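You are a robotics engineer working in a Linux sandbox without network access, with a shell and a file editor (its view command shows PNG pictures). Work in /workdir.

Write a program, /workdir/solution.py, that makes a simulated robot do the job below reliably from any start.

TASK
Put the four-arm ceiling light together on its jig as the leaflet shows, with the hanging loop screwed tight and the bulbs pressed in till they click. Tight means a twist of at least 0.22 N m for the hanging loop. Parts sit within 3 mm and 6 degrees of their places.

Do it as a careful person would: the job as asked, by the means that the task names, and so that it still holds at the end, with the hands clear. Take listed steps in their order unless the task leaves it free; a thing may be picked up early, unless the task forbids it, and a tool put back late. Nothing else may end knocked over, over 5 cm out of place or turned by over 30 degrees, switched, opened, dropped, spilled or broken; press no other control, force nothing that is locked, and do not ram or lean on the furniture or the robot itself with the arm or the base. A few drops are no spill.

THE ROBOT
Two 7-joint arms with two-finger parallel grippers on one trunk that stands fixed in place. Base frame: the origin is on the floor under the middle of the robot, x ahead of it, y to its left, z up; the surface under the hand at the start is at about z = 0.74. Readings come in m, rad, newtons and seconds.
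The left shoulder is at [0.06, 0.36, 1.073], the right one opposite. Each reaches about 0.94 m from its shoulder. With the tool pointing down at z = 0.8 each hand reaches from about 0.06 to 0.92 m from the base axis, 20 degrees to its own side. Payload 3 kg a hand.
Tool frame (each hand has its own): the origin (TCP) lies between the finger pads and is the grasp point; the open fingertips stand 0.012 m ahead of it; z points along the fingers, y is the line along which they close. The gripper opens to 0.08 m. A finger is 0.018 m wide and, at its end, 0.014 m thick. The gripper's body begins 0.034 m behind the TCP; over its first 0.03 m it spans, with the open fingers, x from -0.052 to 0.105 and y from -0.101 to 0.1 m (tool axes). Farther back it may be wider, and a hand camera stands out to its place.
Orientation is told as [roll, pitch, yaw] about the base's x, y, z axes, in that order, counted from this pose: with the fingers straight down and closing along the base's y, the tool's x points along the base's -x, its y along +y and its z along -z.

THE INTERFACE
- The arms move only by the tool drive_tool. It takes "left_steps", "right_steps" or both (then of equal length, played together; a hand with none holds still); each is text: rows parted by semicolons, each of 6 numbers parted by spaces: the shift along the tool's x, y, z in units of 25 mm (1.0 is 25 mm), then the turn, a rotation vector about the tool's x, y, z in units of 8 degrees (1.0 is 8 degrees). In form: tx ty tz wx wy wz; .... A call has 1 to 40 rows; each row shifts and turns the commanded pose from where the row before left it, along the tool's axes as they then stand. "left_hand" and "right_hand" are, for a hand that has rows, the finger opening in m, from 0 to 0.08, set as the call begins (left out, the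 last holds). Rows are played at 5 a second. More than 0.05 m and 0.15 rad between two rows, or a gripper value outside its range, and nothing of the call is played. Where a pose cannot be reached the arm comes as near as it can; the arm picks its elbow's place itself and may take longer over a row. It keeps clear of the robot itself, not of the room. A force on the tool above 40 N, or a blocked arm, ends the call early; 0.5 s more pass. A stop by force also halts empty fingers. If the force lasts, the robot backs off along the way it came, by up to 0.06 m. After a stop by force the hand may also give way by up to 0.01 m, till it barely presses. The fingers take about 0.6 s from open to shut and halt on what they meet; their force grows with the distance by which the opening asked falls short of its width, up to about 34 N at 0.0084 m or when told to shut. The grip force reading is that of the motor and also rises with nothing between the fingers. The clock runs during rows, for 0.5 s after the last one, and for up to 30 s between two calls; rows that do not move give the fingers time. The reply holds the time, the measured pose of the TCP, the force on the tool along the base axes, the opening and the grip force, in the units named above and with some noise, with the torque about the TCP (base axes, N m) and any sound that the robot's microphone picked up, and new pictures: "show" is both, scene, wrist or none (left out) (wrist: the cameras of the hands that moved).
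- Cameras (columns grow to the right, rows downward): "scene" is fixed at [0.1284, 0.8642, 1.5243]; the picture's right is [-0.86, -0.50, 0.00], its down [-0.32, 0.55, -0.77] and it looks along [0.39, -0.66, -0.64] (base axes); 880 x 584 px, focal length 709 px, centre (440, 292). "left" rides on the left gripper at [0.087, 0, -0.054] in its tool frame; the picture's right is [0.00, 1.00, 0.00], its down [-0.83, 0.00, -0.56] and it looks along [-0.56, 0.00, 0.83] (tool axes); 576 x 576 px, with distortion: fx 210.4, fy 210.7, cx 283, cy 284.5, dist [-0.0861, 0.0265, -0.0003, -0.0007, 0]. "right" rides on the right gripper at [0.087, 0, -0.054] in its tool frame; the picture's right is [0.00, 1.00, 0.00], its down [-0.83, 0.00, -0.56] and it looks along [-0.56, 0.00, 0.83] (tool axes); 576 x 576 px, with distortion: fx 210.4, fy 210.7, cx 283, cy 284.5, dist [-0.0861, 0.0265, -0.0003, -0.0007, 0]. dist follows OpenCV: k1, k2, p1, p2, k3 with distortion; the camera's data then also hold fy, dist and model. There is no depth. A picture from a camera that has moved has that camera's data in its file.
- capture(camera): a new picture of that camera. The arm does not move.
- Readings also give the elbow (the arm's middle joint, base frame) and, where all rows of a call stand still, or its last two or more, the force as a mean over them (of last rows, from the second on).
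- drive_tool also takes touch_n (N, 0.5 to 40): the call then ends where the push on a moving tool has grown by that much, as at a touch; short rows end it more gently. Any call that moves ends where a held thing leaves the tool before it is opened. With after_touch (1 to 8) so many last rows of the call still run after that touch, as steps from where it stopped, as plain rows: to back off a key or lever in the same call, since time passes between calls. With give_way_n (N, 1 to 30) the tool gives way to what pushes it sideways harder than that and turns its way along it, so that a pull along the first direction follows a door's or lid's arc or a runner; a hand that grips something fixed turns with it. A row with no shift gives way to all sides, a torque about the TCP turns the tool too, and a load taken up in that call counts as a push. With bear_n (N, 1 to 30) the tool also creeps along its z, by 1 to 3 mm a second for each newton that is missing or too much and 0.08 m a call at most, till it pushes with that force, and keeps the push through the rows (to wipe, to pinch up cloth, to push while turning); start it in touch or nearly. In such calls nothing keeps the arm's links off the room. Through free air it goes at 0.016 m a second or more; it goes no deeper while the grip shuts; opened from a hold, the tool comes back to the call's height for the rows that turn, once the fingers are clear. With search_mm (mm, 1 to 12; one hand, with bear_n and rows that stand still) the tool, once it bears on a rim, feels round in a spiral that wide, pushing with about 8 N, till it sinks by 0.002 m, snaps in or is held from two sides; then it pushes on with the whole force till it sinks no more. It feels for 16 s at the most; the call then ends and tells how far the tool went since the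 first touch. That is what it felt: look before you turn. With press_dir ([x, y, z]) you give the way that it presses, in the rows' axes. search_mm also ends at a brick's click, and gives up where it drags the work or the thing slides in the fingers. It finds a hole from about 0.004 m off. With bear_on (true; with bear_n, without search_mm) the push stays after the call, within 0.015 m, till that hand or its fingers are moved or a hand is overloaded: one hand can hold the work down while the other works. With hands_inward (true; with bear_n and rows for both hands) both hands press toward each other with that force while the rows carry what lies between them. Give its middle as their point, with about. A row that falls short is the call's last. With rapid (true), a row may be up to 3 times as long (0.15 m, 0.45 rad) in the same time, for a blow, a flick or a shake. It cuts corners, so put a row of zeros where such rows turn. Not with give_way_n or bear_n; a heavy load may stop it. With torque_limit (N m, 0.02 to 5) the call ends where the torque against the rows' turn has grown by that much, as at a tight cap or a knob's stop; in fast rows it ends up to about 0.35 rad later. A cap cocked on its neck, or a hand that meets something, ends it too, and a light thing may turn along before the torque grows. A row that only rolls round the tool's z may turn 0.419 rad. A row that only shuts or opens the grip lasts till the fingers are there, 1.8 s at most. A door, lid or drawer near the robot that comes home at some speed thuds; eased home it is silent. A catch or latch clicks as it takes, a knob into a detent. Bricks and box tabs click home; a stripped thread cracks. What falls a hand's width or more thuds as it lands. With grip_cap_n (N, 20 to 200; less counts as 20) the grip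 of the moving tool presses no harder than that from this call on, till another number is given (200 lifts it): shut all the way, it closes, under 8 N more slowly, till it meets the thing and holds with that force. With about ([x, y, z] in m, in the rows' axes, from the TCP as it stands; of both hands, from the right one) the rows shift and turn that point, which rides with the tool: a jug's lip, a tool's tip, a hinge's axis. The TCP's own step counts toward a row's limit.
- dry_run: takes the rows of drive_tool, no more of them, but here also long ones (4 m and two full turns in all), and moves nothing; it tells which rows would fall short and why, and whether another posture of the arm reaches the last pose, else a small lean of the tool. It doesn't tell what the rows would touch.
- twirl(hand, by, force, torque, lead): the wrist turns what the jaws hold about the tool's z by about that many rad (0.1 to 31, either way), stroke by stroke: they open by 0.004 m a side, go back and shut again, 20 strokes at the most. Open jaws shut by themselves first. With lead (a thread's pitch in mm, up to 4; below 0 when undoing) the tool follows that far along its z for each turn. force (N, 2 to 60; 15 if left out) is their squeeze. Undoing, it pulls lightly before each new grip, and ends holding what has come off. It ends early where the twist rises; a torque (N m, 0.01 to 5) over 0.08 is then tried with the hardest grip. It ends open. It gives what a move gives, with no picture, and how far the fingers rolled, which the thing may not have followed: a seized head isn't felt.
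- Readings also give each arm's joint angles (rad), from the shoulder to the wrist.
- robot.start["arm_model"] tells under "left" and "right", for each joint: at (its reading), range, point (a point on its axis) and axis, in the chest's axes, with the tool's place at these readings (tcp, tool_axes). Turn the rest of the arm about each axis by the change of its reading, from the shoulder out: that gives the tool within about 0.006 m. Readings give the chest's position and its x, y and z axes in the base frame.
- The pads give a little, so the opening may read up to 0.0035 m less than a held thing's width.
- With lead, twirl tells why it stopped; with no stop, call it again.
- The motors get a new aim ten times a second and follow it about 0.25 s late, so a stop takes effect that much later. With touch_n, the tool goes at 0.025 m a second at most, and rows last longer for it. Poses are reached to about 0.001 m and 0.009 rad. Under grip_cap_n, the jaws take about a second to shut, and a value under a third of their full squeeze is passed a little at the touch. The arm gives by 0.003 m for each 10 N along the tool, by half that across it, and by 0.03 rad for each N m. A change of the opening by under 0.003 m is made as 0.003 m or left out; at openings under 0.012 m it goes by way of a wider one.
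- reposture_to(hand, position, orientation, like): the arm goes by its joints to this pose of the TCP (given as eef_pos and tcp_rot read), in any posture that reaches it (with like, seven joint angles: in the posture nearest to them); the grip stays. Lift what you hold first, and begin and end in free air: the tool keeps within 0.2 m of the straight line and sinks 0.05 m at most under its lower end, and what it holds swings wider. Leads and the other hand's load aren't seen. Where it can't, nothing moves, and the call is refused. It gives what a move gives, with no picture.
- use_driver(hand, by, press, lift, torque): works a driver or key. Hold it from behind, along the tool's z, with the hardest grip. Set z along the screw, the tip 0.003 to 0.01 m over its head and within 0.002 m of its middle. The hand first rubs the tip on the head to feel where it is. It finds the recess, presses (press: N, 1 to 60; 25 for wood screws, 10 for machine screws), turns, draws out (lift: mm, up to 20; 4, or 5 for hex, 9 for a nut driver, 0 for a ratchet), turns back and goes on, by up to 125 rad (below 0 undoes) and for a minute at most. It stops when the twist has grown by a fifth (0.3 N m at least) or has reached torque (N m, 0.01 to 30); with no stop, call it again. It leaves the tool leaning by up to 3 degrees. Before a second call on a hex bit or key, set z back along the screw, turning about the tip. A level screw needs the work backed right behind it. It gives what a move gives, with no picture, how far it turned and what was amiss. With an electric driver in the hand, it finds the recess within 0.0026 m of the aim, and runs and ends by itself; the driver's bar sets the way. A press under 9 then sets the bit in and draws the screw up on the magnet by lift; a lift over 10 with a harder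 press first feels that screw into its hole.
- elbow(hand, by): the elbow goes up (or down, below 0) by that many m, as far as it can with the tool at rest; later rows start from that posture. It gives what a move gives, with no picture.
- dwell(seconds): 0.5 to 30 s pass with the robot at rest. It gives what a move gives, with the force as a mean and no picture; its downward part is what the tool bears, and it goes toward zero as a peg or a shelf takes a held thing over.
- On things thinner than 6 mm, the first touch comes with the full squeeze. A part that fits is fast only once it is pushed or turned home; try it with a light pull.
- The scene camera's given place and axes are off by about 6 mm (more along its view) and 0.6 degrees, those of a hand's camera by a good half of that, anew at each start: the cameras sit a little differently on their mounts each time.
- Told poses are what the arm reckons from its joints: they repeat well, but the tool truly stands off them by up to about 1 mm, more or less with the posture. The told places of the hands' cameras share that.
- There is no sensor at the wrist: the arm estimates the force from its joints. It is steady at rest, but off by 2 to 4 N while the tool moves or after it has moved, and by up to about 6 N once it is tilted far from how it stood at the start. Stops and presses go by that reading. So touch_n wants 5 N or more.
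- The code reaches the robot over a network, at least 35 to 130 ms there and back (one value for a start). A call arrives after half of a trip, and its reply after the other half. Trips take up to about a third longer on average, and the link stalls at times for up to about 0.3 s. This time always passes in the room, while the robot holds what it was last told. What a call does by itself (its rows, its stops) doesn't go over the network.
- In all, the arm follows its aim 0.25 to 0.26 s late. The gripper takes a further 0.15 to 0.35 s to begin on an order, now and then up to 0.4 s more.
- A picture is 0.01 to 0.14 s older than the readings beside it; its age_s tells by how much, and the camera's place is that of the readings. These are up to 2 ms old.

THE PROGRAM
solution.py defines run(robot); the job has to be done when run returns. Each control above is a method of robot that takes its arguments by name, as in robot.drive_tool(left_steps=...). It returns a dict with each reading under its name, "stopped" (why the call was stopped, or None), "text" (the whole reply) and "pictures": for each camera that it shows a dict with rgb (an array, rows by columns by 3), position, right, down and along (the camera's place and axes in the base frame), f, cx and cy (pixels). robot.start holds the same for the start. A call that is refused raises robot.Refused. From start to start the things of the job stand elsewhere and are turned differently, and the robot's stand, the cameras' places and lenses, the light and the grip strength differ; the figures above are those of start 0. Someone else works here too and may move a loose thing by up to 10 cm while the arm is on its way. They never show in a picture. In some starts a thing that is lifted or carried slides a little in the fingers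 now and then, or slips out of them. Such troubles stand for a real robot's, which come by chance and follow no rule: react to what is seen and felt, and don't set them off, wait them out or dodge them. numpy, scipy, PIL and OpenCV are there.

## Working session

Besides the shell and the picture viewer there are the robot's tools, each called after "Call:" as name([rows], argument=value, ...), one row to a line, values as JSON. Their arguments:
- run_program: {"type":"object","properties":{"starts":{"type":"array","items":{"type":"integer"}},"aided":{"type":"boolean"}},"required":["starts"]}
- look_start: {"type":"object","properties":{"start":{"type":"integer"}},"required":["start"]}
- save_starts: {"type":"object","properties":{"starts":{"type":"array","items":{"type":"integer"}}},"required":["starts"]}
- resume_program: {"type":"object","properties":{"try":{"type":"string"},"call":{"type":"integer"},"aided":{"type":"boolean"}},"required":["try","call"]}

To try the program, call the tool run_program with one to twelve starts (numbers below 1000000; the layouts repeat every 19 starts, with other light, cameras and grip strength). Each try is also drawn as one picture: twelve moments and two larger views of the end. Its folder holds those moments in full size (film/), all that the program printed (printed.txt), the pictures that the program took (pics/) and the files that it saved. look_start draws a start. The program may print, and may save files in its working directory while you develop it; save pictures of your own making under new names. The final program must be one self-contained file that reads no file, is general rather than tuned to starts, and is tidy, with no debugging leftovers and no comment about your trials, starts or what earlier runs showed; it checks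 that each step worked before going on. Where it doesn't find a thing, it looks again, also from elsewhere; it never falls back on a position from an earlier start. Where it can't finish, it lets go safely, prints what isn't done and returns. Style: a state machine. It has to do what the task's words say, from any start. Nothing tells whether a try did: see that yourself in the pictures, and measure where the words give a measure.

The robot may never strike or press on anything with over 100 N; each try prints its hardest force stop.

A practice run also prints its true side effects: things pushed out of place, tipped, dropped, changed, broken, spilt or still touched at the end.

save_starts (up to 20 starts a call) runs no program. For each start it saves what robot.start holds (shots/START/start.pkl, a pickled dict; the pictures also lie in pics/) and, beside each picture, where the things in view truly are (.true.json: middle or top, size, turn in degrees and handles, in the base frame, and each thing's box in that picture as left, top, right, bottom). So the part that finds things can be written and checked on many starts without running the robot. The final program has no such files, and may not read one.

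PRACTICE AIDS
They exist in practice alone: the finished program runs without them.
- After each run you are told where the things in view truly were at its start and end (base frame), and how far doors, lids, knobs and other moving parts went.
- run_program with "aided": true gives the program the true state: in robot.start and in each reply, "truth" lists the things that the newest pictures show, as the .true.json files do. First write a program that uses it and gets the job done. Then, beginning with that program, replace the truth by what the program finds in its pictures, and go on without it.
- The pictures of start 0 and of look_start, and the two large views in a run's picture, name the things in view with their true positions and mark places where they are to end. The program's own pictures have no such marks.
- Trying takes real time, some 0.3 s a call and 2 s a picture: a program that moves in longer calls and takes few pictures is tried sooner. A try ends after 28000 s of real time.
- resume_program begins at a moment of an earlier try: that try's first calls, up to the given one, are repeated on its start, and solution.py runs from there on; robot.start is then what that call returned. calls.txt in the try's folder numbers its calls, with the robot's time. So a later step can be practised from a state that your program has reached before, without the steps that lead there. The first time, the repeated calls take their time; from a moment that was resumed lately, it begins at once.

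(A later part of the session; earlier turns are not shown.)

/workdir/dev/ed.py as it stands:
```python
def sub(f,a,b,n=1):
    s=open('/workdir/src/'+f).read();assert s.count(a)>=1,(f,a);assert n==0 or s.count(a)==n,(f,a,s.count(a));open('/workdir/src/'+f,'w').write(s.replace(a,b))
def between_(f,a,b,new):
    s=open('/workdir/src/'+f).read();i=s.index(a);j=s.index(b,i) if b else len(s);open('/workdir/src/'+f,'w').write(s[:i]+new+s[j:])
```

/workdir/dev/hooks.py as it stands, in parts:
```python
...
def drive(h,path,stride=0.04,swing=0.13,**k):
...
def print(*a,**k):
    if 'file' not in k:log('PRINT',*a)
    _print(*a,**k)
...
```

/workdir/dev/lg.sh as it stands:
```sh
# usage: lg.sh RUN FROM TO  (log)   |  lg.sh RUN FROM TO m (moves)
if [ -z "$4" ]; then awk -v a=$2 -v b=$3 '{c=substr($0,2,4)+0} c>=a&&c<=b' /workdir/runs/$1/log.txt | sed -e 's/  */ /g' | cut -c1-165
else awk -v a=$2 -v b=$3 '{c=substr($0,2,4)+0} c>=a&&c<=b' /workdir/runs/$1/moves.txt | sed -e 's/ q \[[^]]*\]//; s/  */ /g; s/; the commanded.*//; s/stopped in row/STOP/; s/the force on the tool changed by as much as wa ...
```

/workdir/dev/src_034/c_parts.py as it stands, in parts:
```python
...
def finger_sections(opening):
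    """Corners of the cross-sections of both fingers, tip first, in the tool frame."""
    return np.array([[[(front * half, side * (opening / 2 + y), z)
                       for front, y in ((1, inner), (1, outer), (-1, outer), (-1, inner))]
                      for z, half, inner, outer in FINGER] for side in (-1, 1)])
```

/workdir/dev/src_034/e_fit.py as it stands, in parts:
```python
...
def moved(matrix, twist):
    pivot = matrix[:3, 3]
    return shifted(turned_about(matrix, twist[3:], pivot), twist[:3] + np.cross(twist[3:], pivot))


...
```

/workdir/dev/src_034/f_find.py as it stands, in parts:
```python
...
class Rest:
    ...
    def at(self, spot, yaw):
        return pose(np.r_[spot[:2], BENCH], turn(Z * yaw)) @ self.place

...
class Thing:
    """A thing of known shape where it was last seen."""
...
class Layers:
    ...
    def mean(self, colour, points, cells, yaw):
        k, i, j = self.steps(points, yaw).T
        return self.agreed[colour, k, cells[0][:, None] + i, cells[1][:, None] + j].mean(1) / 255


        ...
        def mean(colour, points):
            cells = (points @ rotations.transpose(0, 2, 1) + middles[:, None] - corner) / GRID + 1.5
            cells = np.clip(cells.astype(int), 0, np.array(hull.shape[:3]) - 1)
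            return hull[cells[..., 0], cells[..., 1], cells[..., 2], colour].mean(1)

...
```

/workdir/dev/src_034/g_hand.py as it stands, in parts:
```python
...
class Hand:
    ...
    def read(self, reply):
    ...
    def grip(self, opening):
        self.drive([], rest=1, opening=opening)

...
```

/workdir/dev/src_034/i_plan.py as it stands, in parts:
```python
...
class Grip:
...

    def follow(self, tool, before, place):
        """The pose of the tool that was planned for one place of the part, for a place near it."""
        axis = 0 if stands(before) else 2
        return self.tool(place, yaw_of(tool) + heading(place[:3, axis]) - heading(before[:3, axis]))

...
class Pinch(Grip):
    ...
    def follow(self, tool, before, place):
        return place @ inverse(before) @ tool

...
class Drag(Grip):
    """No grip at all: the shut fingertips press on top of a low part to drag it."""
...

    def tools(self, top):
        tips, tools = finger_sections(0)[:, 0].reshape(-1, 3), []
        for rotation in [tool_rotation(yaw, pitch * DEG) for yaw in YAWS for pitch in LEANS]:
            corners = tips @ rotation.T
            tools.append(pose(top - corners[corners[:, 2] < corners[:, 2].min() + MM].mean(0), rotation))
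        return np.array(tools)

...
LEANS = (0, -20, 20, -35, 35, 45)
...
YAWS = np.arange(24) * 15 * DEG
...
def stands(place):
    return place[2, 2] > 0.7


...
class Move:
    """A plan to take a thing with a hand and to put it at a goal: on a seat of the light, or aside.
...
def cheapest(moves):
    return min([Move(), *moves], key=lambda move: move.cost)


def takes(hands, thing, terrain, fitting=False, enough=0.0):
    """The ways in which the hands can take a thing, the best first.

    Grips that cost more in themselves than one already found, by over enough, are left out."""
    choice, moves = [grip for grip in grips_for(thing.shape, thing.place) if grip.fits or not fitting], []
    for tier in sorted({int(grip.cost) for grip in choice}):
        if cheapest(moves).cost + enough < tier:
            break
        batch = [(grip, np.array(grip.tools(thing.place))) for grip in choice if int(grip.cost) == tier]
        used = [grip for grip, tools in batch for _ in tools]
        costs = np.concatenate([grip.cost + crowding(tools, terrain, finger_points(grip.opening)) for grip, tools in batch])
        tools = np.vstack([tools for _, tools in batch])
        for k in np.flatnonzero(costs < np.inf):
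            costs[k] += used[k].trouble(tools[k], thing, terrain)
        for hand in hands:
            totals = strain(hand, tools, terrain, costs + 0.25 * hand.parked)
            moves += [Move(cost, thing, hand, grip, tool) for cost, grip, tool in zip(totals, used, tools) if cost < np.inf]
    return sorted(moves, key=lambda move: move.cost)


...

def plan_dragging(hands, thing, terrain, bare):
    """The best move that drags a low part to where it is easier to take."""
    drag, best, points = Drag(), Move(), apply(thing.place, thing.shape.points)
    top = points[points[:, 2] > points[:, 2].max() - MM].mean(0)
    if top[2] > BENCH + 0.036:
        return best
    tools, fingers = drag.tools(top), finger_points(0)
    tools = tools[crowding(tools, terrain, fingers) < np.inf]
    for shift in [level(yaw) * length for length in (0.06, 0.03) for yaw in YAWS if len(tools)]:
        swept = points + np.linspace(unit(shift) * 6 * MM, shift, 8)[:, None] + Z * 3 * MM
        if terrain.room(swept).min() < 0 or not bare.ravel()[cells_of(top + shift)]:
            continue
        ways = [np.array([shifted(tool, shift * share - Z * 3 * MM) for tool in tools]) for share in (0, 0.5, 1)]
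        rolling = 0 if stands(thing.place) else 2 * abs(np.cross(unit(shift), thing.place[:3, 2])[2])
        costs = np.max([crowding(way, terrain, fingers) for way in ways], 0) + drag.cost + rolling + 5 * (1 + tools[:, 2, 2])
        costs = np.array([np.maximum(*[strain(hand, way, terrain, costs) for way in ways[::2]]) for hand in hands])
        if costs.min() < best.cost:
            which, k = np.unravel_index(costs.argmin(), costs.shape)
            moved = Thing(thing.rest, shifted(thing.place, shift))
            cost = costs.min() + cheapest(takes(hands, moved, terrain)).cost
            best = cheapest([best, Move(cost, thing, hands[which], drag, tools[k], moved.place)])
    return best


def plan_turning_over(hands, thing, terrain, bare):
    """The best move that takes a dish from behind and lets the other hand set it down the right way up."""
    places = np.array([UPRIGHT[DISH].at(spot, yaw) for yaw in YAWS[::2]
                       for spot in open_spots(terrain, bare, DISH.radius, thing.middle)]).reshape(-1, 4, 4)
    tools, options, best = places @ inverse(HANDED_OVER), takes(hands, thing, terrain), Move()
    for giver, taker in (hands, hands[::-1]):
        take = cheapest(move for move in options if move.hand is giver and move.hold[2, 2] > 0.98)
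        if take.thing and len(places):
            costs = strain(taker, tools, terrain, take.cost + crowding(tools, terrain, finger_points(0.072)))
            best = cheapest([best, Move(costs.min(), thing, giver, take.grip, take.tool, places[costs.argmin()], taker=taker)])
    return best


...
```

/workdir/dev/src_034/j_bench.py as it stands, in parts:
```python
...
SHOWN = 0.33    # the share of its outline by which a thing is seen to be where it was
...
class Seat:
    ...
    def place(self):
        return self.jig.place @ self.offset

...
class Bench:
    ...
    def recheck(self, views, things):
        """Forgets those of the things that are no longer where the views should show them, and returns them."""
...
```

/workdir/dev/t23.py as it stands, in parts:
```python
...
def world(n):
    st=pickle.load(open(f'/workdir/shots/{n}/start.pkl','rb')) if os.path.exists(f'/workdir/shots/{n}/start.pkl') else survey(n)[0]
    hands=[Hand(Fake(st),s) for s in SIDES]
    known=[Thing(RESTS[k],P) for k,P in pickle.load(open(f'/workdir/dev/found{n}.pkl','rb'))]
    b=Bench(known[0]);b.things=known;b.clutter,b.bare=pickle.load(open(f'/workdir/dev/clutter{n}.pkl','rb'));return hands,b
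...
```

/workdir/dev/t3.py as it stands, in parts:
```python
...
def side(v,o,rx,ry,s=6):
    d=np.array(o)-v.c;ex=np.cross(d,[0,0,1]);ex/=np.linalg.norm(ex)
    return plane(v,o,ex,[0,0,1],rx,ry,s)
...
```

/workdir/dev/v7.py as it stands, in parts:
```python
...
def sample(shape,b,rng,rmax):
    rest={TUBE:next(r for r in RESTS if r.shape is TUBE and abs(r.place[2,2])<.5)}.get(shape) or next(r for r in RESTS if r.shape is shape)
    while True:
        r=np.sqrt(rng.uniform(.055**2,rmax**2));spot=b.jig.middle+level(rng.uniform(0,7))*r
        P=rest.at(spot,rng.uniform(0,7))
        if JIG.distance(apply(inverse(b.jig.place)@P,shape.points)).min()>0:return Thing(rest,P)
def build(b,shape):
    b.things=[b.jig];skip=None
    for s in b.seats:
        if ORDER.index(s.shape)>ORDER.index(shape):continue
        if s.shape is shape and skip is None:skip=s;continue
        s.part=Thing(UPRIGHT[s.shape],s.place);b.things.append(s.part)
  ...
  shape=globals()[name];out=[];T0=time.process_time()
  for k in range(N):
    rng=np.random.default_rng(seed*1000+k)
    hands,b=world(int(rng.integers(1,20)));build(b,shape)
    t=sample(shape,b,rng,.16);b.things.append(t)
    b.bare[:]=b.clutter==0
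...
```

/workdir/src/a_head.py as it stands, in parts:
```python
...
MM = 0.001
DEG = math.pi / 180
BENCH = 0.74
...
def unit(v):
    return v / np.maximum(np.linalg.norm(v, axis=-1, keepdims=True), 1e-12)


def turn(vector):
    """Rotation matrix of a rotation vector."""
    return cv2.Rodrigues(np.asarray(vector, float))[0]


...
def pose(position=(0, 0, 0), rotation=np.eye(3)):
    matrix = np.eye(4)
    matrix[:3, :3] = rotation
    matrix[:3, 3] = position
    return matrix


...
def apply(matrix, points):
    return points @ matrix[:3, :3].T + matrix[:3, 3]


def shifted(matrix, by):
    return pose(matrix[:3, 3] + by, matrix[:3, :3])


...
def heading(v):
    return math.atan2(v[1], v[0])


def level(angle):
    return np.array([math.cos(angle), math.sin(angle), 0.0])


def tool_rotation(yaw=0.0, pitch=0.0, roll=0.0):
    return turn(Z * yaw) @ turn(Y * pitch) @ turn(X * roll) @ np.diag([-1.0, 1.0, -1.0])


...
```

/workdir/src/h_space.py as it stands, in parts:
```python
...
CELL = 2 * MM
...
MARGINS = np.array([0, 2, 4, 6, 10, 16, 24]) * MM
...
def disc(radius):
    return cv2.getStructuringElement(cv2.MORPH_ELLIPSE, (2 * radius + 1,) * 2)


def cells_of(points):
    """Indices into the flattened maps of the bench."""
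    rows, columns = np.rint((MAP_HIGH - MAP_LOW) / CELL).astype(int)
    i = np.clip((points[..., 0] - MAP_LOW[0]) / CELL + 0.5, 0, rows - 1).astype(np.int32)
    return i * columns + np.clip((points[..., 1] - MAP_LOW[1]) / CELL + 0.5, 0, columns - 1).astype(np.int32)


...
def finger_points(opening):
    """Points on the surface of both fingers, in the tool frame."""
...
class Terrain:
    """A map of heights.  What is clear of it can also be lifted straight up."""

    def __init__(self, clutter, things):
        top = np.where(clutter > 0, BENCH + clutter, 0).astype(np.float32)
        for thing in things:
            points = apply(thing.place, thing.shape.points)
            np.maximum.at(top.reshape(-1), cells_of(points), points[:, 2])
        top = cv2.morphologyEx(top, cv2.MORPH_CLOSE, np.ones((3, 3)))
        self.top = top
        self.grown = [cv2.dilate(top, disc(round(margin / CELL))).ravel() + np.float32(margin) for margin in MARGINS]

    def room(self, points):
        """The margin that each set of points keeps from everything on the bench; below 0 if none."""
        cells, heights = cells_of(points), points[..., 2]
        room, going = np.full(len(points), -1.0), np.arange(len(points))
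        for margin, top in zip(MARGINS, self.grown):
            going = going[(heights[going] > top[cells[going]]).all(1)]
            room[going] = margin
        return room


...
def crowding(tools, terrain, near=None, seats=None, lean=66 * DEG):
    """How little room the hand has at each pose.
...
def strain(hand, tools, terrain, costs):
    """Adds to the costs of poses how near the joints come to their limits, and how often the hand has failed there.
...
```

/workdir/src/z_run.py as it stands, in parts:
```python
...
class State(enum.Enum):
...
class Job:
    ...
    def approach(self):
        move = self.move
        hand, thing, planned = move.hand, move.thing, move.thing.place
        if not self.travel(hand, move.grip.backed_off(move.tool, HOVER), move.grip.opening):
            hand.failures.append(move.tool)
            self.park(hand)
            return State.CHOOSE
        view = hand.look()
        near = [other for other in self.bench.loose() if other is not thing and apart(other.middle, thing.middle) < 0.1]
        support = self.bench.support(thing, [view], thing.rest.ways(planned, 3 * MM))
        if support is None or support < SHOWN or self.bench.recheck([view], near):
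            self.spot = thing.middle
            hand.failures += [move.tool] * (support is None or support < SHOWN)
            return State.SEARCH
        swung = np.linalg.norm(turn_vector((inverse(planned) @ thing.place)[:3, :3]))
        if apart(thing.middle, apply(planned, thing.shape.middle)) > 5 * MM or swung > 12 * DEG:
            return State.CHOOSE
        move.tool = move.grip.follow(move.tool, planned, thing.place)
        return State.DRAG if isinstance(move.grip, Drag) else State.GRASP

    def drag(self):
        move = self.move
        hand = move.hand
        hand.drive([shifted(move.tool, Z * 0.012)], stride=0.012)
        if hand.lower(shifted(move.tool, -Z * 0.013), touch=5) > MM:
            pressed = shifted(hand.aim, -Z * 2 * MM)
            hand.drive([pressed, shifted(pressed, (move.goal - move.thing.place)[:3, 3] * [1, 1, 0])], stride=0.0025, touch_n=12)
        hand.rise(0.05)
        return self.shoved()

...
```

View /workdir/dev/a.png

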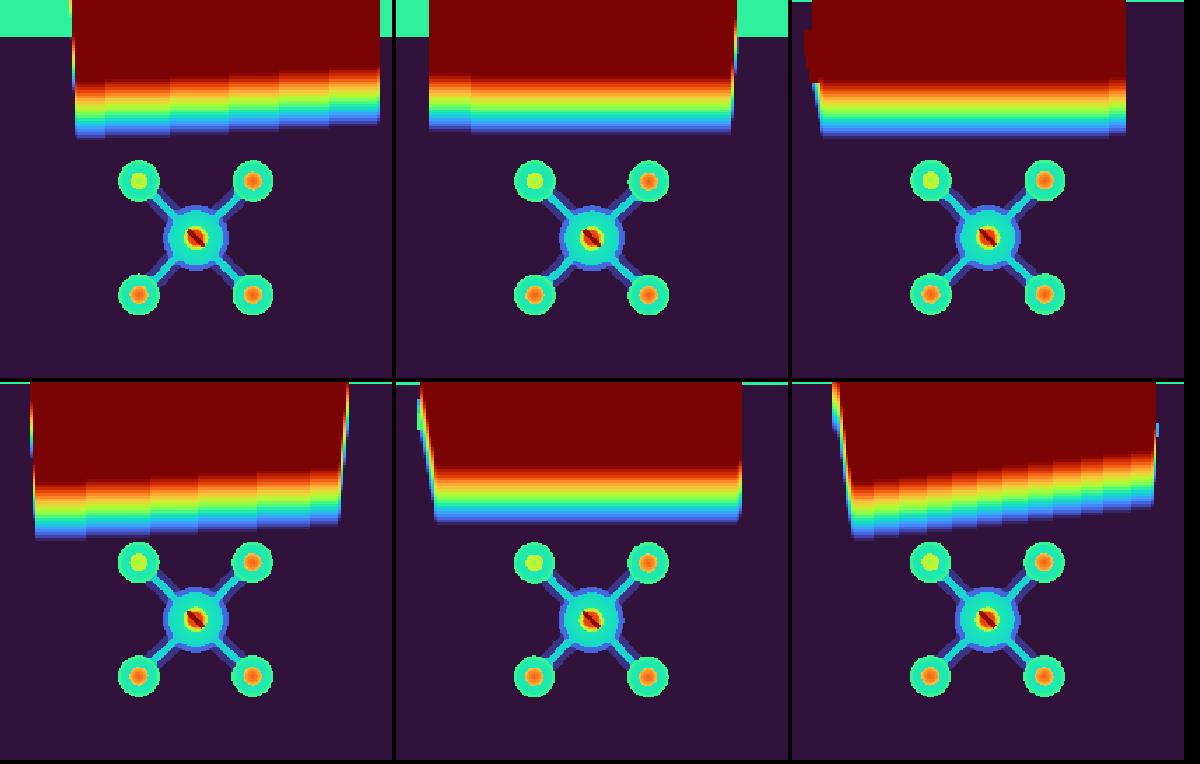

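```bash
cd /workdir; cat > dev/v9.py <<'E'
exec(open('/workdir/dev/v7.py').read().split("if __name__")[0])
class Low:
    def __init__(s,t):s.shape=type('S',(),{})();p=apply(t.place,t.shape.points);s.shape.points=p[p[:,2]<BENCH+.04];s.place=np.eye(4)
class Tunnel(Terrain):
    def __init__(s,clutter,things):
        super().__init__(clutter,things);s.low=Terrain(clutter,[Low(t) for t in things])
        c=np.full(s.top.shape,9,np.float32)
        for t in things:
            p=apply(t.place,t.shape.points);p=p[p[:,2]>=BENCH+.04];np.minimum.at(c.reshape(-1),cells_of(p),p[:,2])
        c=cv2.morphologyEx(c,cv2.MORPH_OPEN,np.ones((3,3)))
        s.ceil=[cv2.erode(c,disc(round(m/CELL))).ravel()-np.float32(m) for m in MARGINS]
    def room(s,points):
        cells,h=cells_of(points),points[...,2];room,going=np.full(len(points),-1.0),np.arange(len(points))
        for m,top,low,ce in zip(MARGINS,s.grown,s.low.grown,s.ceil):
            c,z=cells[going],h[going]
            going=going[((z>top[c])|(z>low[c])&(z<ce[c])).all(1)];room[going]=m
        return room
def plan(hands,thing,b,V):
    terrain=b.terrain(thing);others=[t for t in b.things if t is not thing]
    low=Terrain(b.clutter,[Low(t) for t in others]) if 'A' in V else terrain
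    tun=Tunnel(b.clutter,others) if 'D' in V else terrain
    drag,best,points=Drag(),Move(),apply(thing.place,thing.shape.points)
    top=points[points[:,2]>points[:,2].max()-MM].mean(0)
    tops=[top]
    if 'C' in V:
        r=points[points[:,2]>points[:,2].max()-4*MM];a=(r-top)@thing.place[:3,2]
        tops+=[r[m][r[m][:,2].argmax()] for m in (a>a.max()-5*MM,a<a.min()+5*MM)]
    tips=finger_sections(0)[:,0].reshape(-1,3);tools=[]
    for rot in [tool_rotation(yaw,p*DEG)@turn(X*r*DEG) for yaw in YAWS for p in LEANS+((55,62) if 'B' in V else ()) for r in ((0,-22,22) if 'R' in V else (0,))]:
        c=tips@rot.T
        tools+=[pose(t-c[c[:,2]<c[:,2].min()+MM].mean(0),rot) for t in tops]
    tools=np.array(tools);fingers=finger_points(0)
    tools=tools[crowding(tools,tun,fingers)<np.inf]
    for shift in [level(yaw)*l for l in (0.06,0.03) for yaw in YAWS if len(tools)]:
        swept=points+np.linspace(unit(shift)*6*MM,shift,8)[:,None]+Z*3*MM
        if low.room(swept).min()<0:continue
        ways=[np.array([shifted(t,shift*s-Z*3*MM) for t in tools]) for s in (0,.5,1)]
        rolling=0 if stands(thing.place) else 2*abs(np.cross(unit(shift),thing.place[:3,2])[2])
        costs=np.max([crowding(w,T,fingers) for w,T in zip(ways,(tun,tun,terrain))],0)+drag.cost+rolling+5*(1+tools[:,2,2])
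        costs=np.array([np.maximum(*[strain(h,w,terrain,costs) for w in ways[::2]]) for h in hands])
        if costs.min()<best.cost:
            which,k=np.unravel_index(costs.argmin(),costs.shape);moved=Thing(thing.rest,shifted(thing.place,shift))
            best=cheapest([best,Move(costs.min()+cheapest(takes(hands,moved,terrain)).cost,thing,hands[which],drag,tools[k],moved.place)])
    return best
shape=globals()[sys.argv[1]];VS=['','A','AB','ABC','ABCR','ABD','ABCD','ABCDR'];res=[];cpu=np.zeros(len(VS))
for k in range(int(sys.argv[2])):
    rng=np.random.default_rng(2000+k)
    hands,b=world(int(rng.integers(1,20)));build(b,shape)
    t=sample(shape,b,rng,.15);o=t.middle-b.jig.middle
    if o[0]>abs(o[1]) or o[0]>.08:continue
    b.things.append(t);c0=cheapest(takes(hands,t,b.terrain(t))).cost
    if c0<12:res.append([c0]*len(VS));continue
    r=[]
    for i,V in enumerate(VS):
        t0=time.process_time();r.append(min(c0,plan(hands,t,b,V).cost));cpu[i]+=time.process_time()-t0
    res.append(r)
    if max(r)>30:print(k,(o[:2]*1e3).round(),'hd %.0f'%math.degrees(heading(t.place[:3,2])),np.round(r),flush=True)
res=np.array(res);print(len(res),VS,'none',(res==np.inf).sum(0),'>25',(res>25).sum(0),'cpu',cpu.round())
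E
(timeout 560 python dev/v9.py BULB 70 > /tmp/a.txt &  timeout 560 python dev/v9.py TUBE 70 > /tmp/b.txt; wait); cat /tmp/a.txt /tmp/b.txt
```

```text
1 [-82. -15.] hd -64 [31. 31. 31. 19. 15. 31. 19. 15.]
9 [28. 94.] hd -178 [inf inf 13. 13. 13. 13. 13. 13.]
11 [  6. -89.] hd 5 [inf inf 13. 12. 12. 13. 12. 12.]
13 [18. 88.] hd -73 [inf inf 10.  9.  8. 10.  9.  8.]
16 [-21.  96.] hd 72 [inf inf  9.  8.  8.  9.  8.  8.]
17 [ 3. 97.] hd 141 [inf inf 12. 11. 11. 12. 11. 11.]
22 [  68. -106.] hd -46 [inf inf inf inf inf 22. 21. 15.]
28 [  52. -109.] hd -55 [inf inf inf 13. 11. 11. 10.  9.]
29 [-42. 107.] hd 77 [inf inf 18.  8.  8.  8.  7.  7.]
34 [-98.  26.] hd 141 [inf inf 10.  9.  9.  9.  9.  9.]
36 [-95. -43.] hd 19 [inf inf inf inf  9.  9.  9.  9.]
1 [-82. -15.] hd -64 [inf 44. 44. 16. 16. 44. 16. 14.]
9 [28. 94.] hd -178 [inf inf 12. 11. 11. 12. 11. 11.]
12 [-9. 77.] hd 127 [inf inf inf 25. 23. inf 25. 23.]
13 [18. 88.] hd -73 [inf 31. 14.  9.  8. 14.  9.  8.]
17 [ 3. 97.] hd 141 [inf inf 17. 17. 16. 17. 17. 16.]
21 [ -78. -123.] hd 38 [inf inf 10.  7.  7.  8.  7.  7.]
22 [  68. -106.] hd -46 [inf inf inf inf inf 22. 15. 13.]
28 [  52. -109.] hd -55 [inf inf inf 10. 10. 10.  9.  9.]
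34 [-98.  26.] hd 141 [inf inf  9.  9.  8.  9.  8.  8.]
36 [-95. -43.] hd 19 [inf inf inf 11.  9. 10.  8.  8.]
```

```bash
cd /workdir; cat > /tmp/e.py <<'E'
exec(open('/workdir/dev/ed.py').read())
sub('h_space.py','''    """A map of heights.  What is clear of it can also be lifted straight up."""

    def __init__(self, clutter, things):
        top = np.where(clutter > 0, BENCH + clutter, 0).astype(np.float32)
        for thing in things:
            points = apply(thing.place, thing.shape.points)
''','''    """A map of heights.  What is clear of it can also be lifted straight up.

    With a ceiling, it leaves out what overhangs the bench above that height."""

    def __init__(self, clutter, things, ceiling=np.inf):
        self.clutter, self.things = clutter, things
        top = np.where(clutter > 0, BENCH + clutter, 0).astype(np.float32)
        for thing in things:
            points = apply(thing.place, thing.shape.points)
            points = points[points[:, 2] < ceiling]
''')
sub('h_space.py','''        return room


def carried(''','''        return room

    def overhangs(self, thing):
        """Whether a thing lies partly under something that it would meet if it were lifted."""
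        points = apply(thing.place, thing.shape.points)
        return np.mean(self.top.ravel()[cells_of(points)] > points[:, 2] + 0.03) > 0.02


def carried(''')
between_('i_plan.py','''    def tools(self, top):
''','''    def follow(self, tool, before, place):
        return shifted(tool, (place - before)[:3, 3])
''','''    def tools(self, points):
        """Poses in which the tips rest on the top of a part, or on either end of its ridge."""
        ridge = points[points[:, 2] > points[:, 2].max() - 4 * MM]
        top = ridge[ridge[:, 2] > ridge[:, 2].max() - MM].mean(0)
        along = (ridge - top) @ np.linalg.svd(ridge - ridge.mean(0), full_matrices=False)[2][0]
        ends = [max(ridge[side > side.max() - 5 * MM], key=lambda point: point[2]) for side in (along, -along)]
        tips, tools = finger_sections(0)[:, 0].reshape(-1, 3), []
        for yaw, pitch, roll in itertools.product(YAWS, (*LEANS, 55, 62), (0, -22, 22)):
            rotation = tool_rotation(yaw, pitch * DEG) @ turn(X * roll * DEG)
            corners = tips @ rotation.T
            lowest = corners[corners[:, 2] < corners[:, 2].min() + MM].mean(0)
            tools += [(pose(point - lowest, rotation), 1.5 * (point is not top) + 2 * (roll != 0)) for point in (top, *ends)]
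        return map(np.array, zip(*tools))

''')
between_('i_plan.py','def plan_dragging(','def plan_turning_over(','''def plan_dragging(hands, thing, terrain, bare):
    """The best move that drags a low part to where it is easier to take."""
    drag, best, points = Drag(), Move(), apply(thing.place, thing.shape.points)
    if points[:, 2].max() > BENCH + 0.036:
        return best
    floor, fingers = Terrain(terrain.clutter, terrain.things, BENCH + 0.04), finger_points(0)
    tools, costs = drag.tools(points)
    costs += drag.cost + 5 * (1 + tools[:, 2, 2])
    starts = costs + crowding(tools, terrain, fingers)
    starts = np.min([strain(hand, tools, terrain, starts) for hand in hands], 0)
    likely = [k for k in np.argsort(starts)[:60] if starts[k] < np.inf]
    for shift in [level(yaw) * length for length in (0.06, 0.03) for yaw in YAWS if likely]:
        swept = points + np.linspace(unit(shift) * 6 * MM, shift, 8)[:, None] + Z * 3 * MM
        if floor.room(swept).min() < 0 or not bare.ravel()[cells_of(thing.middle + shift)]:
            continue
        ways = [np.array([shifted(tool, shift * share - Z * 3 * MM) for tool in tools[likely]]) for share in (0, 0.5, 1)]
        rolling = 0 if stands(thing.place) else 2 * abs(np.cross(unit(shift), thing.place[:3, 2])[2])
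        totals = np.max([crowding(way, terrain, fingers) for way in ways], 0) + costs[likely] + rolling
        totals = np.array([np.maximum(*[strain(hand, way, terrain, totals) for way in ways[::2]]) for hand in hands])
        if totals.min() < best.cost:
            which, k = np.unravel_index(totals.argmin(), totals.shape)
            moved = Thing(thing.rest, shifted(thing.place, shift))
            cost = totals.min() + min(cheapest(takes(hands, moved, terrain)).cost, 30 + 1e3 * starts.min() * 0)
            best = cheapest([best, Move(cost, thing, hands[which], drag, tools[likely[k]], moved.place)])
    return best


''')
sub('i_plan.py','min(cheapest(takes(hands, moved, terrain)).cost, 30 + 1e3 * starts.min() * 0)','cheapest(takes(hands, moved, terrain)).cost')
sub('i_plan.py','''    for tier in sorted({int(grip.cost) for grip in choice}):
        if cheapest(moves).cost + enough < tier:
''','''    covered = 15 * terrain.overhangs(thing)
    for tier in sorted({int(grip.cost) for grip in choice}):
        if cheapest(moves).cost + enough < tier + covered:
''')
sub('i_plan.py','costs + 0.25 * hand.parked)','costs + covered + 0.25 * hand.parked)')
E
python /tmp/e.py; sed -i 's/for k in range(N):/for k in range(N):/' dev/v7.py; python - <<'E'
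s=open('/workdir/dev/v7.py').read()
s=s.replace("t=sample(shape,b,rng,.16);b.things.append(t)","t=sample(shape,b,rng,.15);b.things.append(t);o=t.middle-b.jig.middle\n    if o[0]>abs(o[1]) or o[0]>.08:continue")
open('/workdir/dev/v7.py','w').write(s)
E
(timeout 560 python dev/v7.py BULB 2 70 > /tmp/a.txt &  timeout 560 python dev/v7.py TUBE 2 70 > /tmp/b.txt; wait); cat /tmp/a.txt /tmp/b.txt
```

```text
22 jig x 0.65 [  68. -106.] hd -46 NONE NONE 0
49 jig x 0.70 [-96.  48.] hd -82 NONE NONE 0
BULB share >6: 0.71 >10: 0.40 >16: 0.07 none: 0.05 cpu 189
22 jig x 0.65 [  68. -106.] hd -46 NONE NONE 0
TUBE share >6: 0.86 >10: 0.36 >16: 0.12 none: 0.02 cpu 200
```

```bash
cd /workdir; echo '{}' > dev/faults.txt; cat dev/dev.sh; tail -25 dev/hooks.py; for s in 94 86 95; do ls runs/036_start$s/ck | sort -n | tail -6 | tr '\n' ' '; echo; done; echo 036_start94 > dev/resume.txt; sh dev/dev.sh
```

```text
cd /workdir; python dev/build.py src/z_run.py dev/hooks.py && python -c "import solution"
_find=find
def find(views,wanted,low,high,known=()):
    r=_find(views,wanted,low,high,known)
    for t in r[1][:4]:log('    hint',SN[t.shape],t.middle*1e3,round(t.score,2))
    for t in r[0] if len(known)>1 else []:log('NOTE found',SN[t.shape],t.middle*1e3,round(t.score,2),vs_truth(t.shape,t.place))
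    return r
_print=print
def print(*a,**k):
    if 'file' not in k:log('PRINT',*a)
    _print(*a,**k)
def run(robot):
    cv2.setNumThreads(1);robot=DEV['robot']=Spy(robot);DEV['t']=robot.start['time']
    if robot.start['time']>0:
        import glob
        folder=open('/workdir/dev/resume.txt').read().split()[0]
        f,=glob.glob(f"/workdir/runs/{folder}*/ck/*_{robot.start['time']:.1f}.ck")
        job,state,DEV['call']=load(open(f,'rb').read(),robot)
        robot.start['arm_model']=pickle.load(open('/workdir/shots/0/start.pkl','rb'))['arm_model']
        for k,v in Job(robot).__dict__.items():job.__dict__.setdefault(k,v)
        job.bench.__dict__.setdefault('hints',[])
        for t in job.bench.things:
            if t.rest in TUMBLED.values():t.place=right_way_up(t.shape,t.place)
        job.run(state)
    else:Job(robot).run()
    log('END real %.0f cpu %.0f mem %d'%(time.time()-DEV['t0'],time.process_time(),resource.getrusage(0).ru_maxrss/1024))
573_1743.6.ck 576_1757.3.ck 580_1765.2.ck 586_1774.5.ck 593_1799.8.ck 632_1957.3.ck 
564_1725.7.ck 566_1737.7.ck 571_1745.5.ck 575_1750.0.ck 578_1754.3.ck 619_1929.0.ck 
403_1199.0.ck 407_1207.0.ck 408_1216.3.ck 414_1226.8.ck 417_1230.8.ck 458_1394.2.ck 
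2723 lines
```

Call:
resume_program(try="036_start94", call=593, aided=true)

```text
start 94: the program ran to its end; ended at 3561 s after 354 calls; force stops 0; side effects: none; picture: runs/037_start94/film.png
truly, at the start (base frame, m): light arm middle [0.452, 0.146, 0.777], turned 102.0 degrees; glass dish middle [0.706, -0.122, 0.747], turned -158.0 degrees; candle tube middle [0.649, -0.353, 0.76], turned -115.0 degrees; light arm middle [0.578, 0.076, 0.777], turned -82.0 degrees; glass dish middle [0.935, -0.25, 0.747], turned -120.0 degrees; candle tube middle [0.489, 0.016, 0.76], turned 23.0 degrees; light arm middle [0.734, 0.168, 0.777], turned 4.0 degrees; glass dish middle [0.516, -0.062, 0.747], turned -137.0 degrees; candle tube middle [0.626, -0.119, 0.76], turned 101.0 degrees; light arm middle [0.584, 0.239, 0.777], turned 51.0 degrees; glass dish middle [0.44, -0.23, 0.747], turned -134.0 degrees; candle tube middle [0.622, -0.285, 0.76], turned -45.0 degrees; brass column middle [0.853, 0.402, 0.783], turned -48.0 degrees; candle bulb middle [0.726, -0.415, 0.752], turned 99.0 degrees; candle bulb middle [0.803, -0.18, 0.752], turned 35.0 degrees; candle bulb middle [0.754, -0.278, 0.752], turned 1.0 degrees
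truly, at the end (base frame, m): light arm middle [0.65, 0.081, 0.812], turned 135.0 degrees; glass dish middle [0.78, -0.052, 0.811], turned 22.0 degrees; candle tube middle [0.619, -0.051, 0.829], turned -100.0 degrees; light arm middle [0.75, -0.021, 0.812], turned -46.0 degrees; glass dish middle [0.782, 0.11, 0.811], turned -135.0 degrees; candle tube middle [0.78, -0.051, 0.829], turned 19.0 degrees; light arm middle [0.649, -0.02, 0.812], turned -135.0 degrees; glass dish middle [0.621, 0.112, 0.811], turned 74.0 degrees; candle tube middle [0.783, 0.11, 0.829], turned 135.0 degrees; light arm middle [0.751, 0.08, 0.812], turned 44.0 degrees; glass dish middle [0.619, -0.051, 0.811], turned 137.0 degrees; candle tube middle [0.62, 0.112, 0.829], turned 0.0 degrees; brass column middle [0.7, 0.03, 0.841], turned -125.0 degrees; candle bulb middle [0.783, 0.11, 0.868], turned -81.0 degrees; candle bulb middle [0.78, -0.052, 0.868], turned -135.0 degrees; candle bulb middle [0.618, -0.051, 0.868], turned -90.0 degrees
The light is put together.
```

```bash
cd /workdir; python dev/sum.py 037_start94 -v | tail -30; echo 036_start95 > dev/resume.txt
```

```text
     762 choos MOVE right BULB [589 -3.4 752] cost 10 DRAG z [0.82, 0.0, -0.57] by [-42 42] cpu 8.6
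     769 appro support BULB [589 -3.4 752] None ERR [-0.5 -1.5 0.3] tilt 101/102
     769 searc SEARCH
     776 choos MOVE right BULB [590 -4.6 750] cost 12 DRAG z [-0.57, 0.31, -0.76] by [-42 42] cpu 6.8
     776 appro ROUTE FAILED right [592 0.7 852 ]
     779 choos CHOOSE
     779 choos MOVE left BULB [590 -4.6 750] cost 12 DRAG z [0.88, -0.18, -0.44] by [-42 42] cpu 9.8
     783 appro support BULB [590 -2.3 750] 0.36 ERR [ 0.2 -0.4 -1. ] tilt 101/102
     787 searc SEARCH
     794 searc found BULB [583 -5.3 751] 0.72 ERR [-0.5 -1.4 -0.3] tilt 88/89
     794 choos MOVE right BULB [583 -5.3 751] cost 11 DRAG z [0.71, 0.0, -0.71] by [-42 42] cpu 7.9
     801 appro support BULB [583 -5.3 751] None ERR [-0.5 -1.4 -0.3] tilt 88/89
     801 searc SEARCH
     808 choos MOVE right BULB [584 -6.5 751 ] cost 12 DRAG z [0.34, -0.35, -0.87] by [-42 42] cpu 8.6
     814 searc SEARCH
     821 searc found BULB [588 -4.4 750] 0.73 ERR [ 0.8 -2.5 -0.8] tilt 101/102
     821 choos MOVE left BULB [588 -4.4 750] cost 12 DRAG z [0.71, 0.0, -0.71] by [-42 42] cpu 7.7
     833 searc SEARCH
     839 searc found BULB [588 -3.1 751] 0.71 ERR [-0. -1.2 -0.1] tilt 102/102
     839 choos MOVE right BULB [588 -3.1 751] cost 13 DRAG z [0.71, 0.0, -0.71] by [-42 42] cpu 7.3
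     850 searc SEARCH
     857 searc found BULB [584 -5.8 751] 0.69 ERR [ 0.1 -2.8 -0.6] tilt 91/90
     857 choos MOVE left BULB [584 -5.8 751] cost 12 DRAG z [-0.57, 0.31, -0.76] by [-30 -52] cpu 10
     868 searc SEARCH
     875 searc found BULB [583 -3.1 752 ] 0.67 ERR [-0.9 -1.2 -0. ] tilt 88/89
     875 choos MOVE left BULB [583 -3.1 752 ] cost 11 DRAG z [0.71, 0.0, -0.71] by [-42 42] cpu 6.2
     882 searc SEARCH
     889 searc found BULB [572 -2.2 752 ] 0.67 ERR [-0.8 -1.3 0. ] tilt 88/89
     889 choos MOVE left BULB [572 -2.2 752 ] cost 6.9 along 29 aside 0 skew 100 pitch 45 open 73 yaw -190 -> ASIDE [414 25 753] cpu 13
     905 choos MOVE left BULB [399 -0.5 752] cost 0.5 along 29 aside 0 skew 0 pitch 45 open 39 yaw -119 -> SEAT [781 110 839] cpu 0.1
```

```bash
cd /workdir; grep -n "MOVE\|lower gap\|found BULB\|support BULB" runs/037_start94/log.txt | sed 's/  */ /g' | cut -d: -f2- | cut -c1-130 | head -70; sh dev/lg.sh 037_start94 594 600 m;  sh dev/lg.sh 037_start94 828 833 m
```

```text
[ 593 1800] MOVE right BULB [610.4 -3.8 752.3] cost 13.7 DRAG z [0.88, 0.0, -0.47] by [-58. 15.5] cpu 4.1
[ 599 1839] support BULB [610.4 -3.8 752.3] None ERR [-0.4 -0.9 0.4] tilt 94.8/94
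[ 606 1866] support BULB [619.3 -52.4 868.4] 0.65 ERR [ 1.3 -1.4 -0.7] tilt 0.2/0
[ 606 1866] support BULB [620.8 110.6 868.8] 0.48 ERR [ 2.8 161.6 -0.3] tilt 0.8/0
[ 606 1866] support BULB [610.5 -4.7 752.8] 0.68 ERR [-0.4 -1.9 0.9] tilt 96.3/94
[ 606 1866] MOVE left BULB [610.5 -4.7 752.8] cost 13.7 DRAG z [0.88, 0.0, -0.47] by [-58. 15.5] cpu 5.9
[ 614 1917] support BULB [610.5 -4.7 752.8] None ERR [-0.4 -1.9 0.9] tilt 96.3/94
[ 625 1974] support BULB [618.4 -51.4 868.4] 0.63 ERR [ 0.4 -0.4 -0.7] tilt 0.2/0
[ 625 1974] support BULB [620.2 111.4 868.8] 0.63 ERR [ 2.2 162.4 -0.3] tilt 0.8/0
[ 625 1974] support BULB [610.5 -4.2 752. ] 0.77 ERR [-0.3 -1.3 0.1] tilt 94.7/94
[ 625 1974] MOVE right BULB [610.5 -4.2 752. ] cost 16.6 DRAG z [0.88, 0.0, -0.47] by [-60. 0.] cpu 5.6
[ 631 2021] support BULB [610.5 -4.2 752. ] None ERR [-0.3 -1.3 0.1] tilt 94.7/94
[ 638 2048] support BULB [619.4 -52.5 868.4] 0.63 ERR [ 1.4 -1.5 -0.7] tilt 0.2/0
[ 638 2048] support BULB [620.8 110.7 868.8] 0.47 ERR [ 2.8 161.7 -0.3] tilt 0.8/0
[ 638 2048] support BULB [611. -5.3 751.7] 0.65 ERR [ 0.2 -2.4 -0.2] tilt 91.8/94
[ 638 2048] MOVE left BULB [611. -5.3 751.7] cost 16.3 DRAG z [0.88, 0.0, -0.47] by [-60. 0.] cpu 4.7
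[ 645 2096] support BULB [611. -5.3 751.7] None ERR [ 0.2 -2.4 -0.2] tilt 91.8/94
[ 652 2124] support BULB [618.3 -51.4 868.4] 0.59 ERR [ 0.3 -0.4 -0.7] tilt 0.2/0
[ 652 2124] support BULB [619.9 111.4 868.8] 0.59 ERR [ 1.8 162.4 -0.3] tilt 0.8/0
[ 652 2124] support BULB [610.3 -4.2 752.2] 0.72 ERR [-0.5 -1.3 0.2] tilt 92.3/94
[ 652 2124] MOVE right BULB [610.3 -4.2 752.2] cost 19.5 DRAG z [0.88, 0.0, -0.47] by [-60. 0.] cpu 4.7
[ 658 2170] support BULB [610.3 -4.2 752.2] None ERR [-0.5 -1.3 0.2] tilt 92.3/94
[ 665 2198] support BULB [619.2 -52.4 868.4] 0.64 ERR [ 1.2 -1.4 -0.7] tilt 0.2/0
[ 665 2198] support BULB [621.3 110.6 868.8] 0.47 ERR [ 3.3 161.6 -0.3] tilt 0.8/0
[ 665 2198] support BULB [611.1 -5.3 752. ] 0.71 ERR [ 0.3 -2.4 -0. ] tilt 89.5/94
[ 665 2198] MOVE left BULB [611.1 -5.3 752. ] cost 19.3 DRAG z [0.88, 0.0, -0.47] by [-60. 0.] cpu 4.5
[ 672 2246] support BULB [611.1 -5.3 752. ] None ERR [ 0.3 -2.4 -0. ] tilt 89.5/94
[ 679 2274] support BULB [618.2 -51.4 868.4] 0.59 ERR [ 0.2 -0.4 -0.7] tilt 0.2/0
[ 679 2274] support BULB [620. 111.5 868.8] 0.57 ERR [ 2. 162.5 -0.3] tilt 0.8/0
[ 679 2274] support BULB [610.2 -4.4 752.2] 0.72 ERR [-0.6 -1.5 0.2] tilt 91.0/94
[ 679 2274] MOVE right BULB [610.2 -4.4 752.2] cost 22.4 DRAG z [0.88, 0.0, -0.47] by [-60. 0.] cpu 5.2
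[ 685 2321] support BULB [610.2 -4.4 752.2] None ERR [-0.6 -1.5 0.2] tilt 91.0/94
[ 692 2349] support BULB [619.3 -52.4 868.4] 0.6 ERR [ 1.3 -1.4 -0.7] tilt 0.2/0
[ 692 2349] support BULB [620.9 110.6 868.8] 0.48 ERR [ 2.9 161.6 -0.3] tilt 0.8/0
[ 692 2349] support BULB [610.9 -5. 752.1] 0.68 ERR [ 0.1 -2.1 0.1] tilt 89.3/94
[ 692 2349] MOVE left BULB [610.9 -5. 752.1] cost 22.3 DRAG z [0.88, 0.0, -0.47] by [-60. 0.] cpu 3.1
[ 699 2394] support BULB [610.9 -5. 752.1] None ERR [ 0.1 -2.1 0.1] tilt 89.3/94
[ 706 2423] support BULB [618.4 -51.5 868.4] 0.6 ERR [ 0.4 -0.5 -0.7] tilt 0.2/0
[ 706 2423] support BULB [619.9 111.4 868.8] 0.56 ERR [ 1.9 162.4 -0.3] tilt 0.8/0
[ 706 2423] support BULB [610.4 -4.4 752.3] 0.72 ERR [-0.4 -1.5 0.3] tilt 90.4/94
[ 706 2423] MOVE right BULB [610.4 -4.4 752.3] cost 25.4 DRAG z [0.88, 0.0, -0.47] by [-60. 0.] cpu 4.0
[ 712 2470] support BULB [610.4 -4.4 752.3] None ERR [-0.4 -1.5 0.3] tilt 90.4/94
[ 719 2498] support BULB [619.6 -52.4 868.4] 0.64 ERR [ 1.6 -1.4 -0.7] tilt 0.2/0
[ 719 2498] support BULB [620.9 110.5 868.8] 0.52 ERR [ 2.9 161.5 -0.3] tilt 0.8/0
[ 719 2498] support BULB [611. -5.1 752.4] 0.69 ERR [ 0.2 -2.2 0.4] tilt 89.2/94
[ 719 2498] MOVE right BULB [611. -5.1 752.4] cost 16.6 DRAG z [0.0, -0.37, -0.93] by [-60. 0.] cpu 3.4
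[ 721 2512] support BULB [611.5 -6.2 752.3] 0.85 ERR [ 0.7 -3.3 0.4] tilt 90.5/94
[ 723 2515] lower gap 12.5 xy [0.3 0.5] F [ 0.8 -1.3 0.1] stop
[ 732 2549] support BULB [619.4 -52.4 868.4] 0.64 ERR [ 1.3 -1.4 -0.7] tilt 0.2/0
[ 732 2549] support BULB [779.7 -54.8 868.2] 0.58 ERR [-0.3 -2.8 -0.9] tilt 0.2/0
[ 732 2549] support BULB [621.1 110.6 868.8] 0.52 ERR [ 3.1 161.6 -0.3] tilt 0.8/0
[ 732 2549] NOTE found BULB [601.4 -4.8 751.3] 0.75 ERR [ 0.5 -1.9 -0.5] tilt 101.2/102
[ 732 2549] MOVE left BULB [601.4 -4.8 751.3] cost 16.6 DRAG z [-0.57, 0.31, -0.76] by [-60. 0.] cpu 5.8
[ 739 2600] support BULB [600.5 -3.5 752.1] 0.69 ERR [-0.4 -0.6 0.2] tilt 99.1/102
[ 741 2604] lower gap 13.7 xy [0.1 0.5] F [-1.5 -2.1 1.5] stop
[ 754 2668] support BULB [618.1 -51.4 868.4] 0.59 ERR [ 0.1 -0.4 -0.7] tilt 0.2/0
[ 754 2668] support BULB [620. 111.4 868.8] 0.65 ERR [ 2. 162.4 -0.3] tilt 0.8/0
[ 754 2668] NOTE found BULB [589.5 -3.4 752.1] 0.75 ERR [-0.6 -1.5 0.3] tilt 101.3/102
[ 754 2668] MOVE left BULB [589.5 -3.4 752.1] cost 10.2 DRAG z [0.82, 0.0, -0.57] by [-42.4 42.4] cpu 5.4
[ 756 2685] support BULB [589.5 -3.4 752.1] None ERR [-0.6 -1.5 0.3] tilt 101.3/102
[ 762 2712] support BULB [618.1 -51.5 868.4] 0.65 ERR [ 0.1 -0.5 -0.7] tilt 0.2/0
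[ 762 2712] support BULB [619.8 111.5 868.8] 0.6 ERR [ 1.8 162.5 -0.3] tilt 0.8/0
[ 762 2712] support BULB [589.6 -3.4 752.1] 0.73 ERR [-0.5 -1.5 0.3] tilt 101.8/102
[ 762 2712] MOVE right BULB [589.6 -3.4 752.1] cost 10.2 DRAG z [0.82, 0.0, -0.57] by [-42.4 42.4] cpu 8.6
[ 769 2762] support BULB [589.6 -3.4 752.1] None ERR [-0.5 -1.5 0.3] tilt 101.8/102
[ 776 2791] support BULB [619.6 -52.8 868.4] 0.68 ERR [ 1.6 -1.8 -0.7] tilt 0.2/0
[ 776 2791] support BULB [621.2 110.8 868.8] 0.48 ERR [ 3.2 161.8 -0.3] tilt 0.8/0
[ 776 2791] support BULB [590.5 -4.6 750.9] 0.74 ERR [ 0.4 -2.7 -0.9] tilt 101.6/102
[ 776 2791] MOVE right BULB [590.5 -4.6 750.9] cost 12.6 DRAG z [-0.57, 0.31, -0.76] by [-42.4 42.4] cpu 6.8
[ 779 2820] MOVE left BULB [590.5 -4.6 750.9] cost 12.9 DRAG z [0.88, -0.18, -0.44] by [-42.4 42.4] cpu 9.8
[ 594 1812.7] l 40 {} -> [ 481.9 443.7 1069.2] [ -0.4 -0.1 -12.1] F [-0.2 -2.1 -1.1] T [0.1, -0.06, 0.13] w 79.6 
[ 595 1818.6] l 27 {} -> [ 298.6 600.3 1150.3] [0.1 0. 0. ] F [-0.6 -2.5 -1. ] T [0.29, -0.09, 0.19] w 79.6 
[ 596 1828.0] r 40 {'right_hand': 0.0} -> [ 567.2 -503.7 1102. ] [-29.7 37.9 58.9] F [ 0. -1.7 -1.6] T [-0.1, -0.1, 0.09] w 0.0 
[ 597 1836.6] r 40 {'right_hand': 0.0} -> [616. -18. 932.4] [ -4. 62.8 171.3] F [-0.1 -1.3 -1. ] T [0.13, 0.0, 0.15] w 0.0 
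[ 598 1838.0] r 4 {'right_hand': 0.0} -> [602.7 6.9 849.4] [ -0.5 62.4 179.5] F [ 1.4 -0.5 -0.5] T [0.05, 0.18, 0.02] w 0.0 
[ 599 1838.9] r 2 {'show': 'wrist'} -> [602.6 6.7 849. ] [ -0.4 62.3 179.6] F [ 1.7 -0.4 -0.9] T [0.05, 0.16, 0.03] w 0.0 
[ 600 1848.0] r 40 {'right_hand': 0.08} -> [656.6 -27.7 952.3] [ 17. 14.8 -174. ] F [ 0.9 -1.6 -0.7] T [0.11, -0.07, 0.02] w 79.6 
[ 828 3072.6] l 2 {'left_hand': 0.0} -> [588.1 -7.7 849.1] [ 0.1 45.1 -179.5] F [-1.9 -3.4 0. ] T [0.15, -0.16, 0.51] w 0.0 
[ 829 3073.5] l 2 {'show': 'wrist'} -> [588.1 -7.2 848.7] [ 0. 45. -179.5] F [-2. -2.7 -0.4] T [0.04, -0.18, 0.45] w 0.0 
[ 830 3075.2] l 5 {} -> [585.8 -6.7 790.3] [ 0. 45. -179.5] F [-0.8 -4. 0.8] T [0.25, -0.08, 0.5] w 0.0 
[ 831 3076.9] l 11 {'touch_n': 5} -> [585.8 -6.5 779. ] [ 0. 45. -179.5] F [-0.8 -2.8 1.2] T [0.16, -0.02, 0.44] w 0.0 ["STOP 6 (left hand): touch
[ 832 3078.9] l 25 {'touch_n': 12} -> [578. -0.9 779.9] [ 0.4 45.1 -179.4] F [-2.4 -2.7 1.1] T [0.21, -0.09, 0.48] w 0.0 ["STOP 7 (left hand): touch
[ 833 3080.5] l 5 {} -> [577.6 -0.9 830.5] [ 0.4 45.1 -179.4] F [-0.7 -4. -0.2] T [0.33, -0.1, 0.5] w 0.0 
```

```bash
cd /workdir; cat > /tmp/e.py <<'E'
exec(open('/workdir/dev/ed.py').read())
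sub('z_run.py','''            pressed = shifted(hand.aim, -Z * 2 * MM)
            hand.drive([pressed, shifted(pressed, (move.goal - move.thing.place)[:3, 3] * [1, 1, 0])], stride=0.0025, touch_n=12)
''','''            hand.drive([shifted(hand.aim, -Z * 1.8 * MM)], rest=2)
            hand.drive([shifted(hand.aim, (move.goal - move.thing.place)[:3, 3] * [1, 1, 0])], stride=0.0025, touch_n=15)
''')
sub('z_run.py','''        if support is None or support < SHOWN or self.bench.recheck([view], near):
            self.spot = thing.middle
            hand.failures += [move.tool] * (support is None or support < SHOWN)
            return State.SEARCH
''','''        unsure = not isinstance(move.grip, Drag) if support is None else support < SHOWN     # a drag feels its way
        if unsure or self.bench.recheck([view], near):
            self.spot = thing.middle
            hand.failures += [move.tool] * unsure
            return State.SEARCH
''')
sub('i_plan.py','else 2 * abs(np.cross(unit(shift)','else 5 * abs(np.cross(unit(shift)')
E
python /tmp/e.py; echo 036_start94 > dev/resume.txt; sh dev/dev.sh
```

```text
2724 lines
```

Call:
resume_program(try="036_start94", call=593, aided=true)

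```text
start 94: the program ran to its end; ended at 2900 s after 254 calls; force stops 0; side effects: none; picture: runs/038_start94/film.png
truly, at the start (base frame, m): light arm middle [0.452, 0.146, 0.777], turned 102.0 degrees; glass dish middle [0.706, -0.122, 0.747], turned -158.0 degrees; candle tube middle [0.649, -0.353, 0.76], turned -115.0 degrees; light arm middle [0.578, 0.076, 0.777], turned -82.0 degrees; glass dish middle [0.935, -0.25, 0.747], turned -120.0 degrees; candle tube middle [0.489, 0.016, 0.76], turned 23.0 degrees; light arm middle [0.734, 0.168, 0.777], turned 4.0 degrees; glass dish middle [0.516, -0.062, 0.747], turned -137.0 degrees; candle tube middle [0.626, -0.119, 0.76], turned 101.0 degrees; light arm middle [0.584, 0.239, 0.777], turned 51.0 degrees; glass dish middle [0.44, -0.23, 0.747], turned -134.0 degrees; candle tube middle [0.622, -0.285, 0.76], turned -45.0 degrees; brass column middle [0.853, 0.402, 0.783], turned -48.0 degrees; candle bulb middle [0.726, -0.415, 0.752], turned 99.0 degrees; candle bulb middle [0.803, -0.18, 0.752], turned 35.0 degrees; candle bulb middle [0.754, -0.278, 0.752], turned 1.0 degrees
truly, at the end (base frame, m): light arm middle [0.65, 0.081, 0.812], turned 135.0 degrees; glass dish middle [0.78, -0.052, 0.811], turned 22.0 degrees; candle tube middle [0.619, -0.051, 0.829], turned -100.0 degrees; light arm middle [0.75, -0.021, 0.812], turned -46.0 degrees; glass dish middle [0.782, 0.11, 0.811], turned -135.0 degrees; candle tube middle [0.78, -0.052, 0.829], turned 19.0 degrees; light arm middle [0.649, -0.02, 0.812], turned -135.0 degrees; glass dish middle [0.621, 0.112, 0.811], turned 74.0 degrees; candle tube middle [0.783, 0.11, 0.829], turned 136.0 degrees; light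 arm middle [0.751, 0.08, 0.812], turned 44.0 degrees; glass dish middle [0.619, -0.051, 0.811], turned 137.0 degrees; candle tube middle [0.62, 0.112, 0.829], turned 0.0 degrees; brass column middle [0.7, 0.03, 0.841], turned -125.0 degrees; candle bulb middle [0.782, 0.111, 0.868], turned -4.0 degrees; candle bulb middle [0.78, -0.052, 0.868], turned -135.0 degrees; candle bulb middle [0.618, -0.051, 0.868], turned -90.0 degrees
The light is put together.
```

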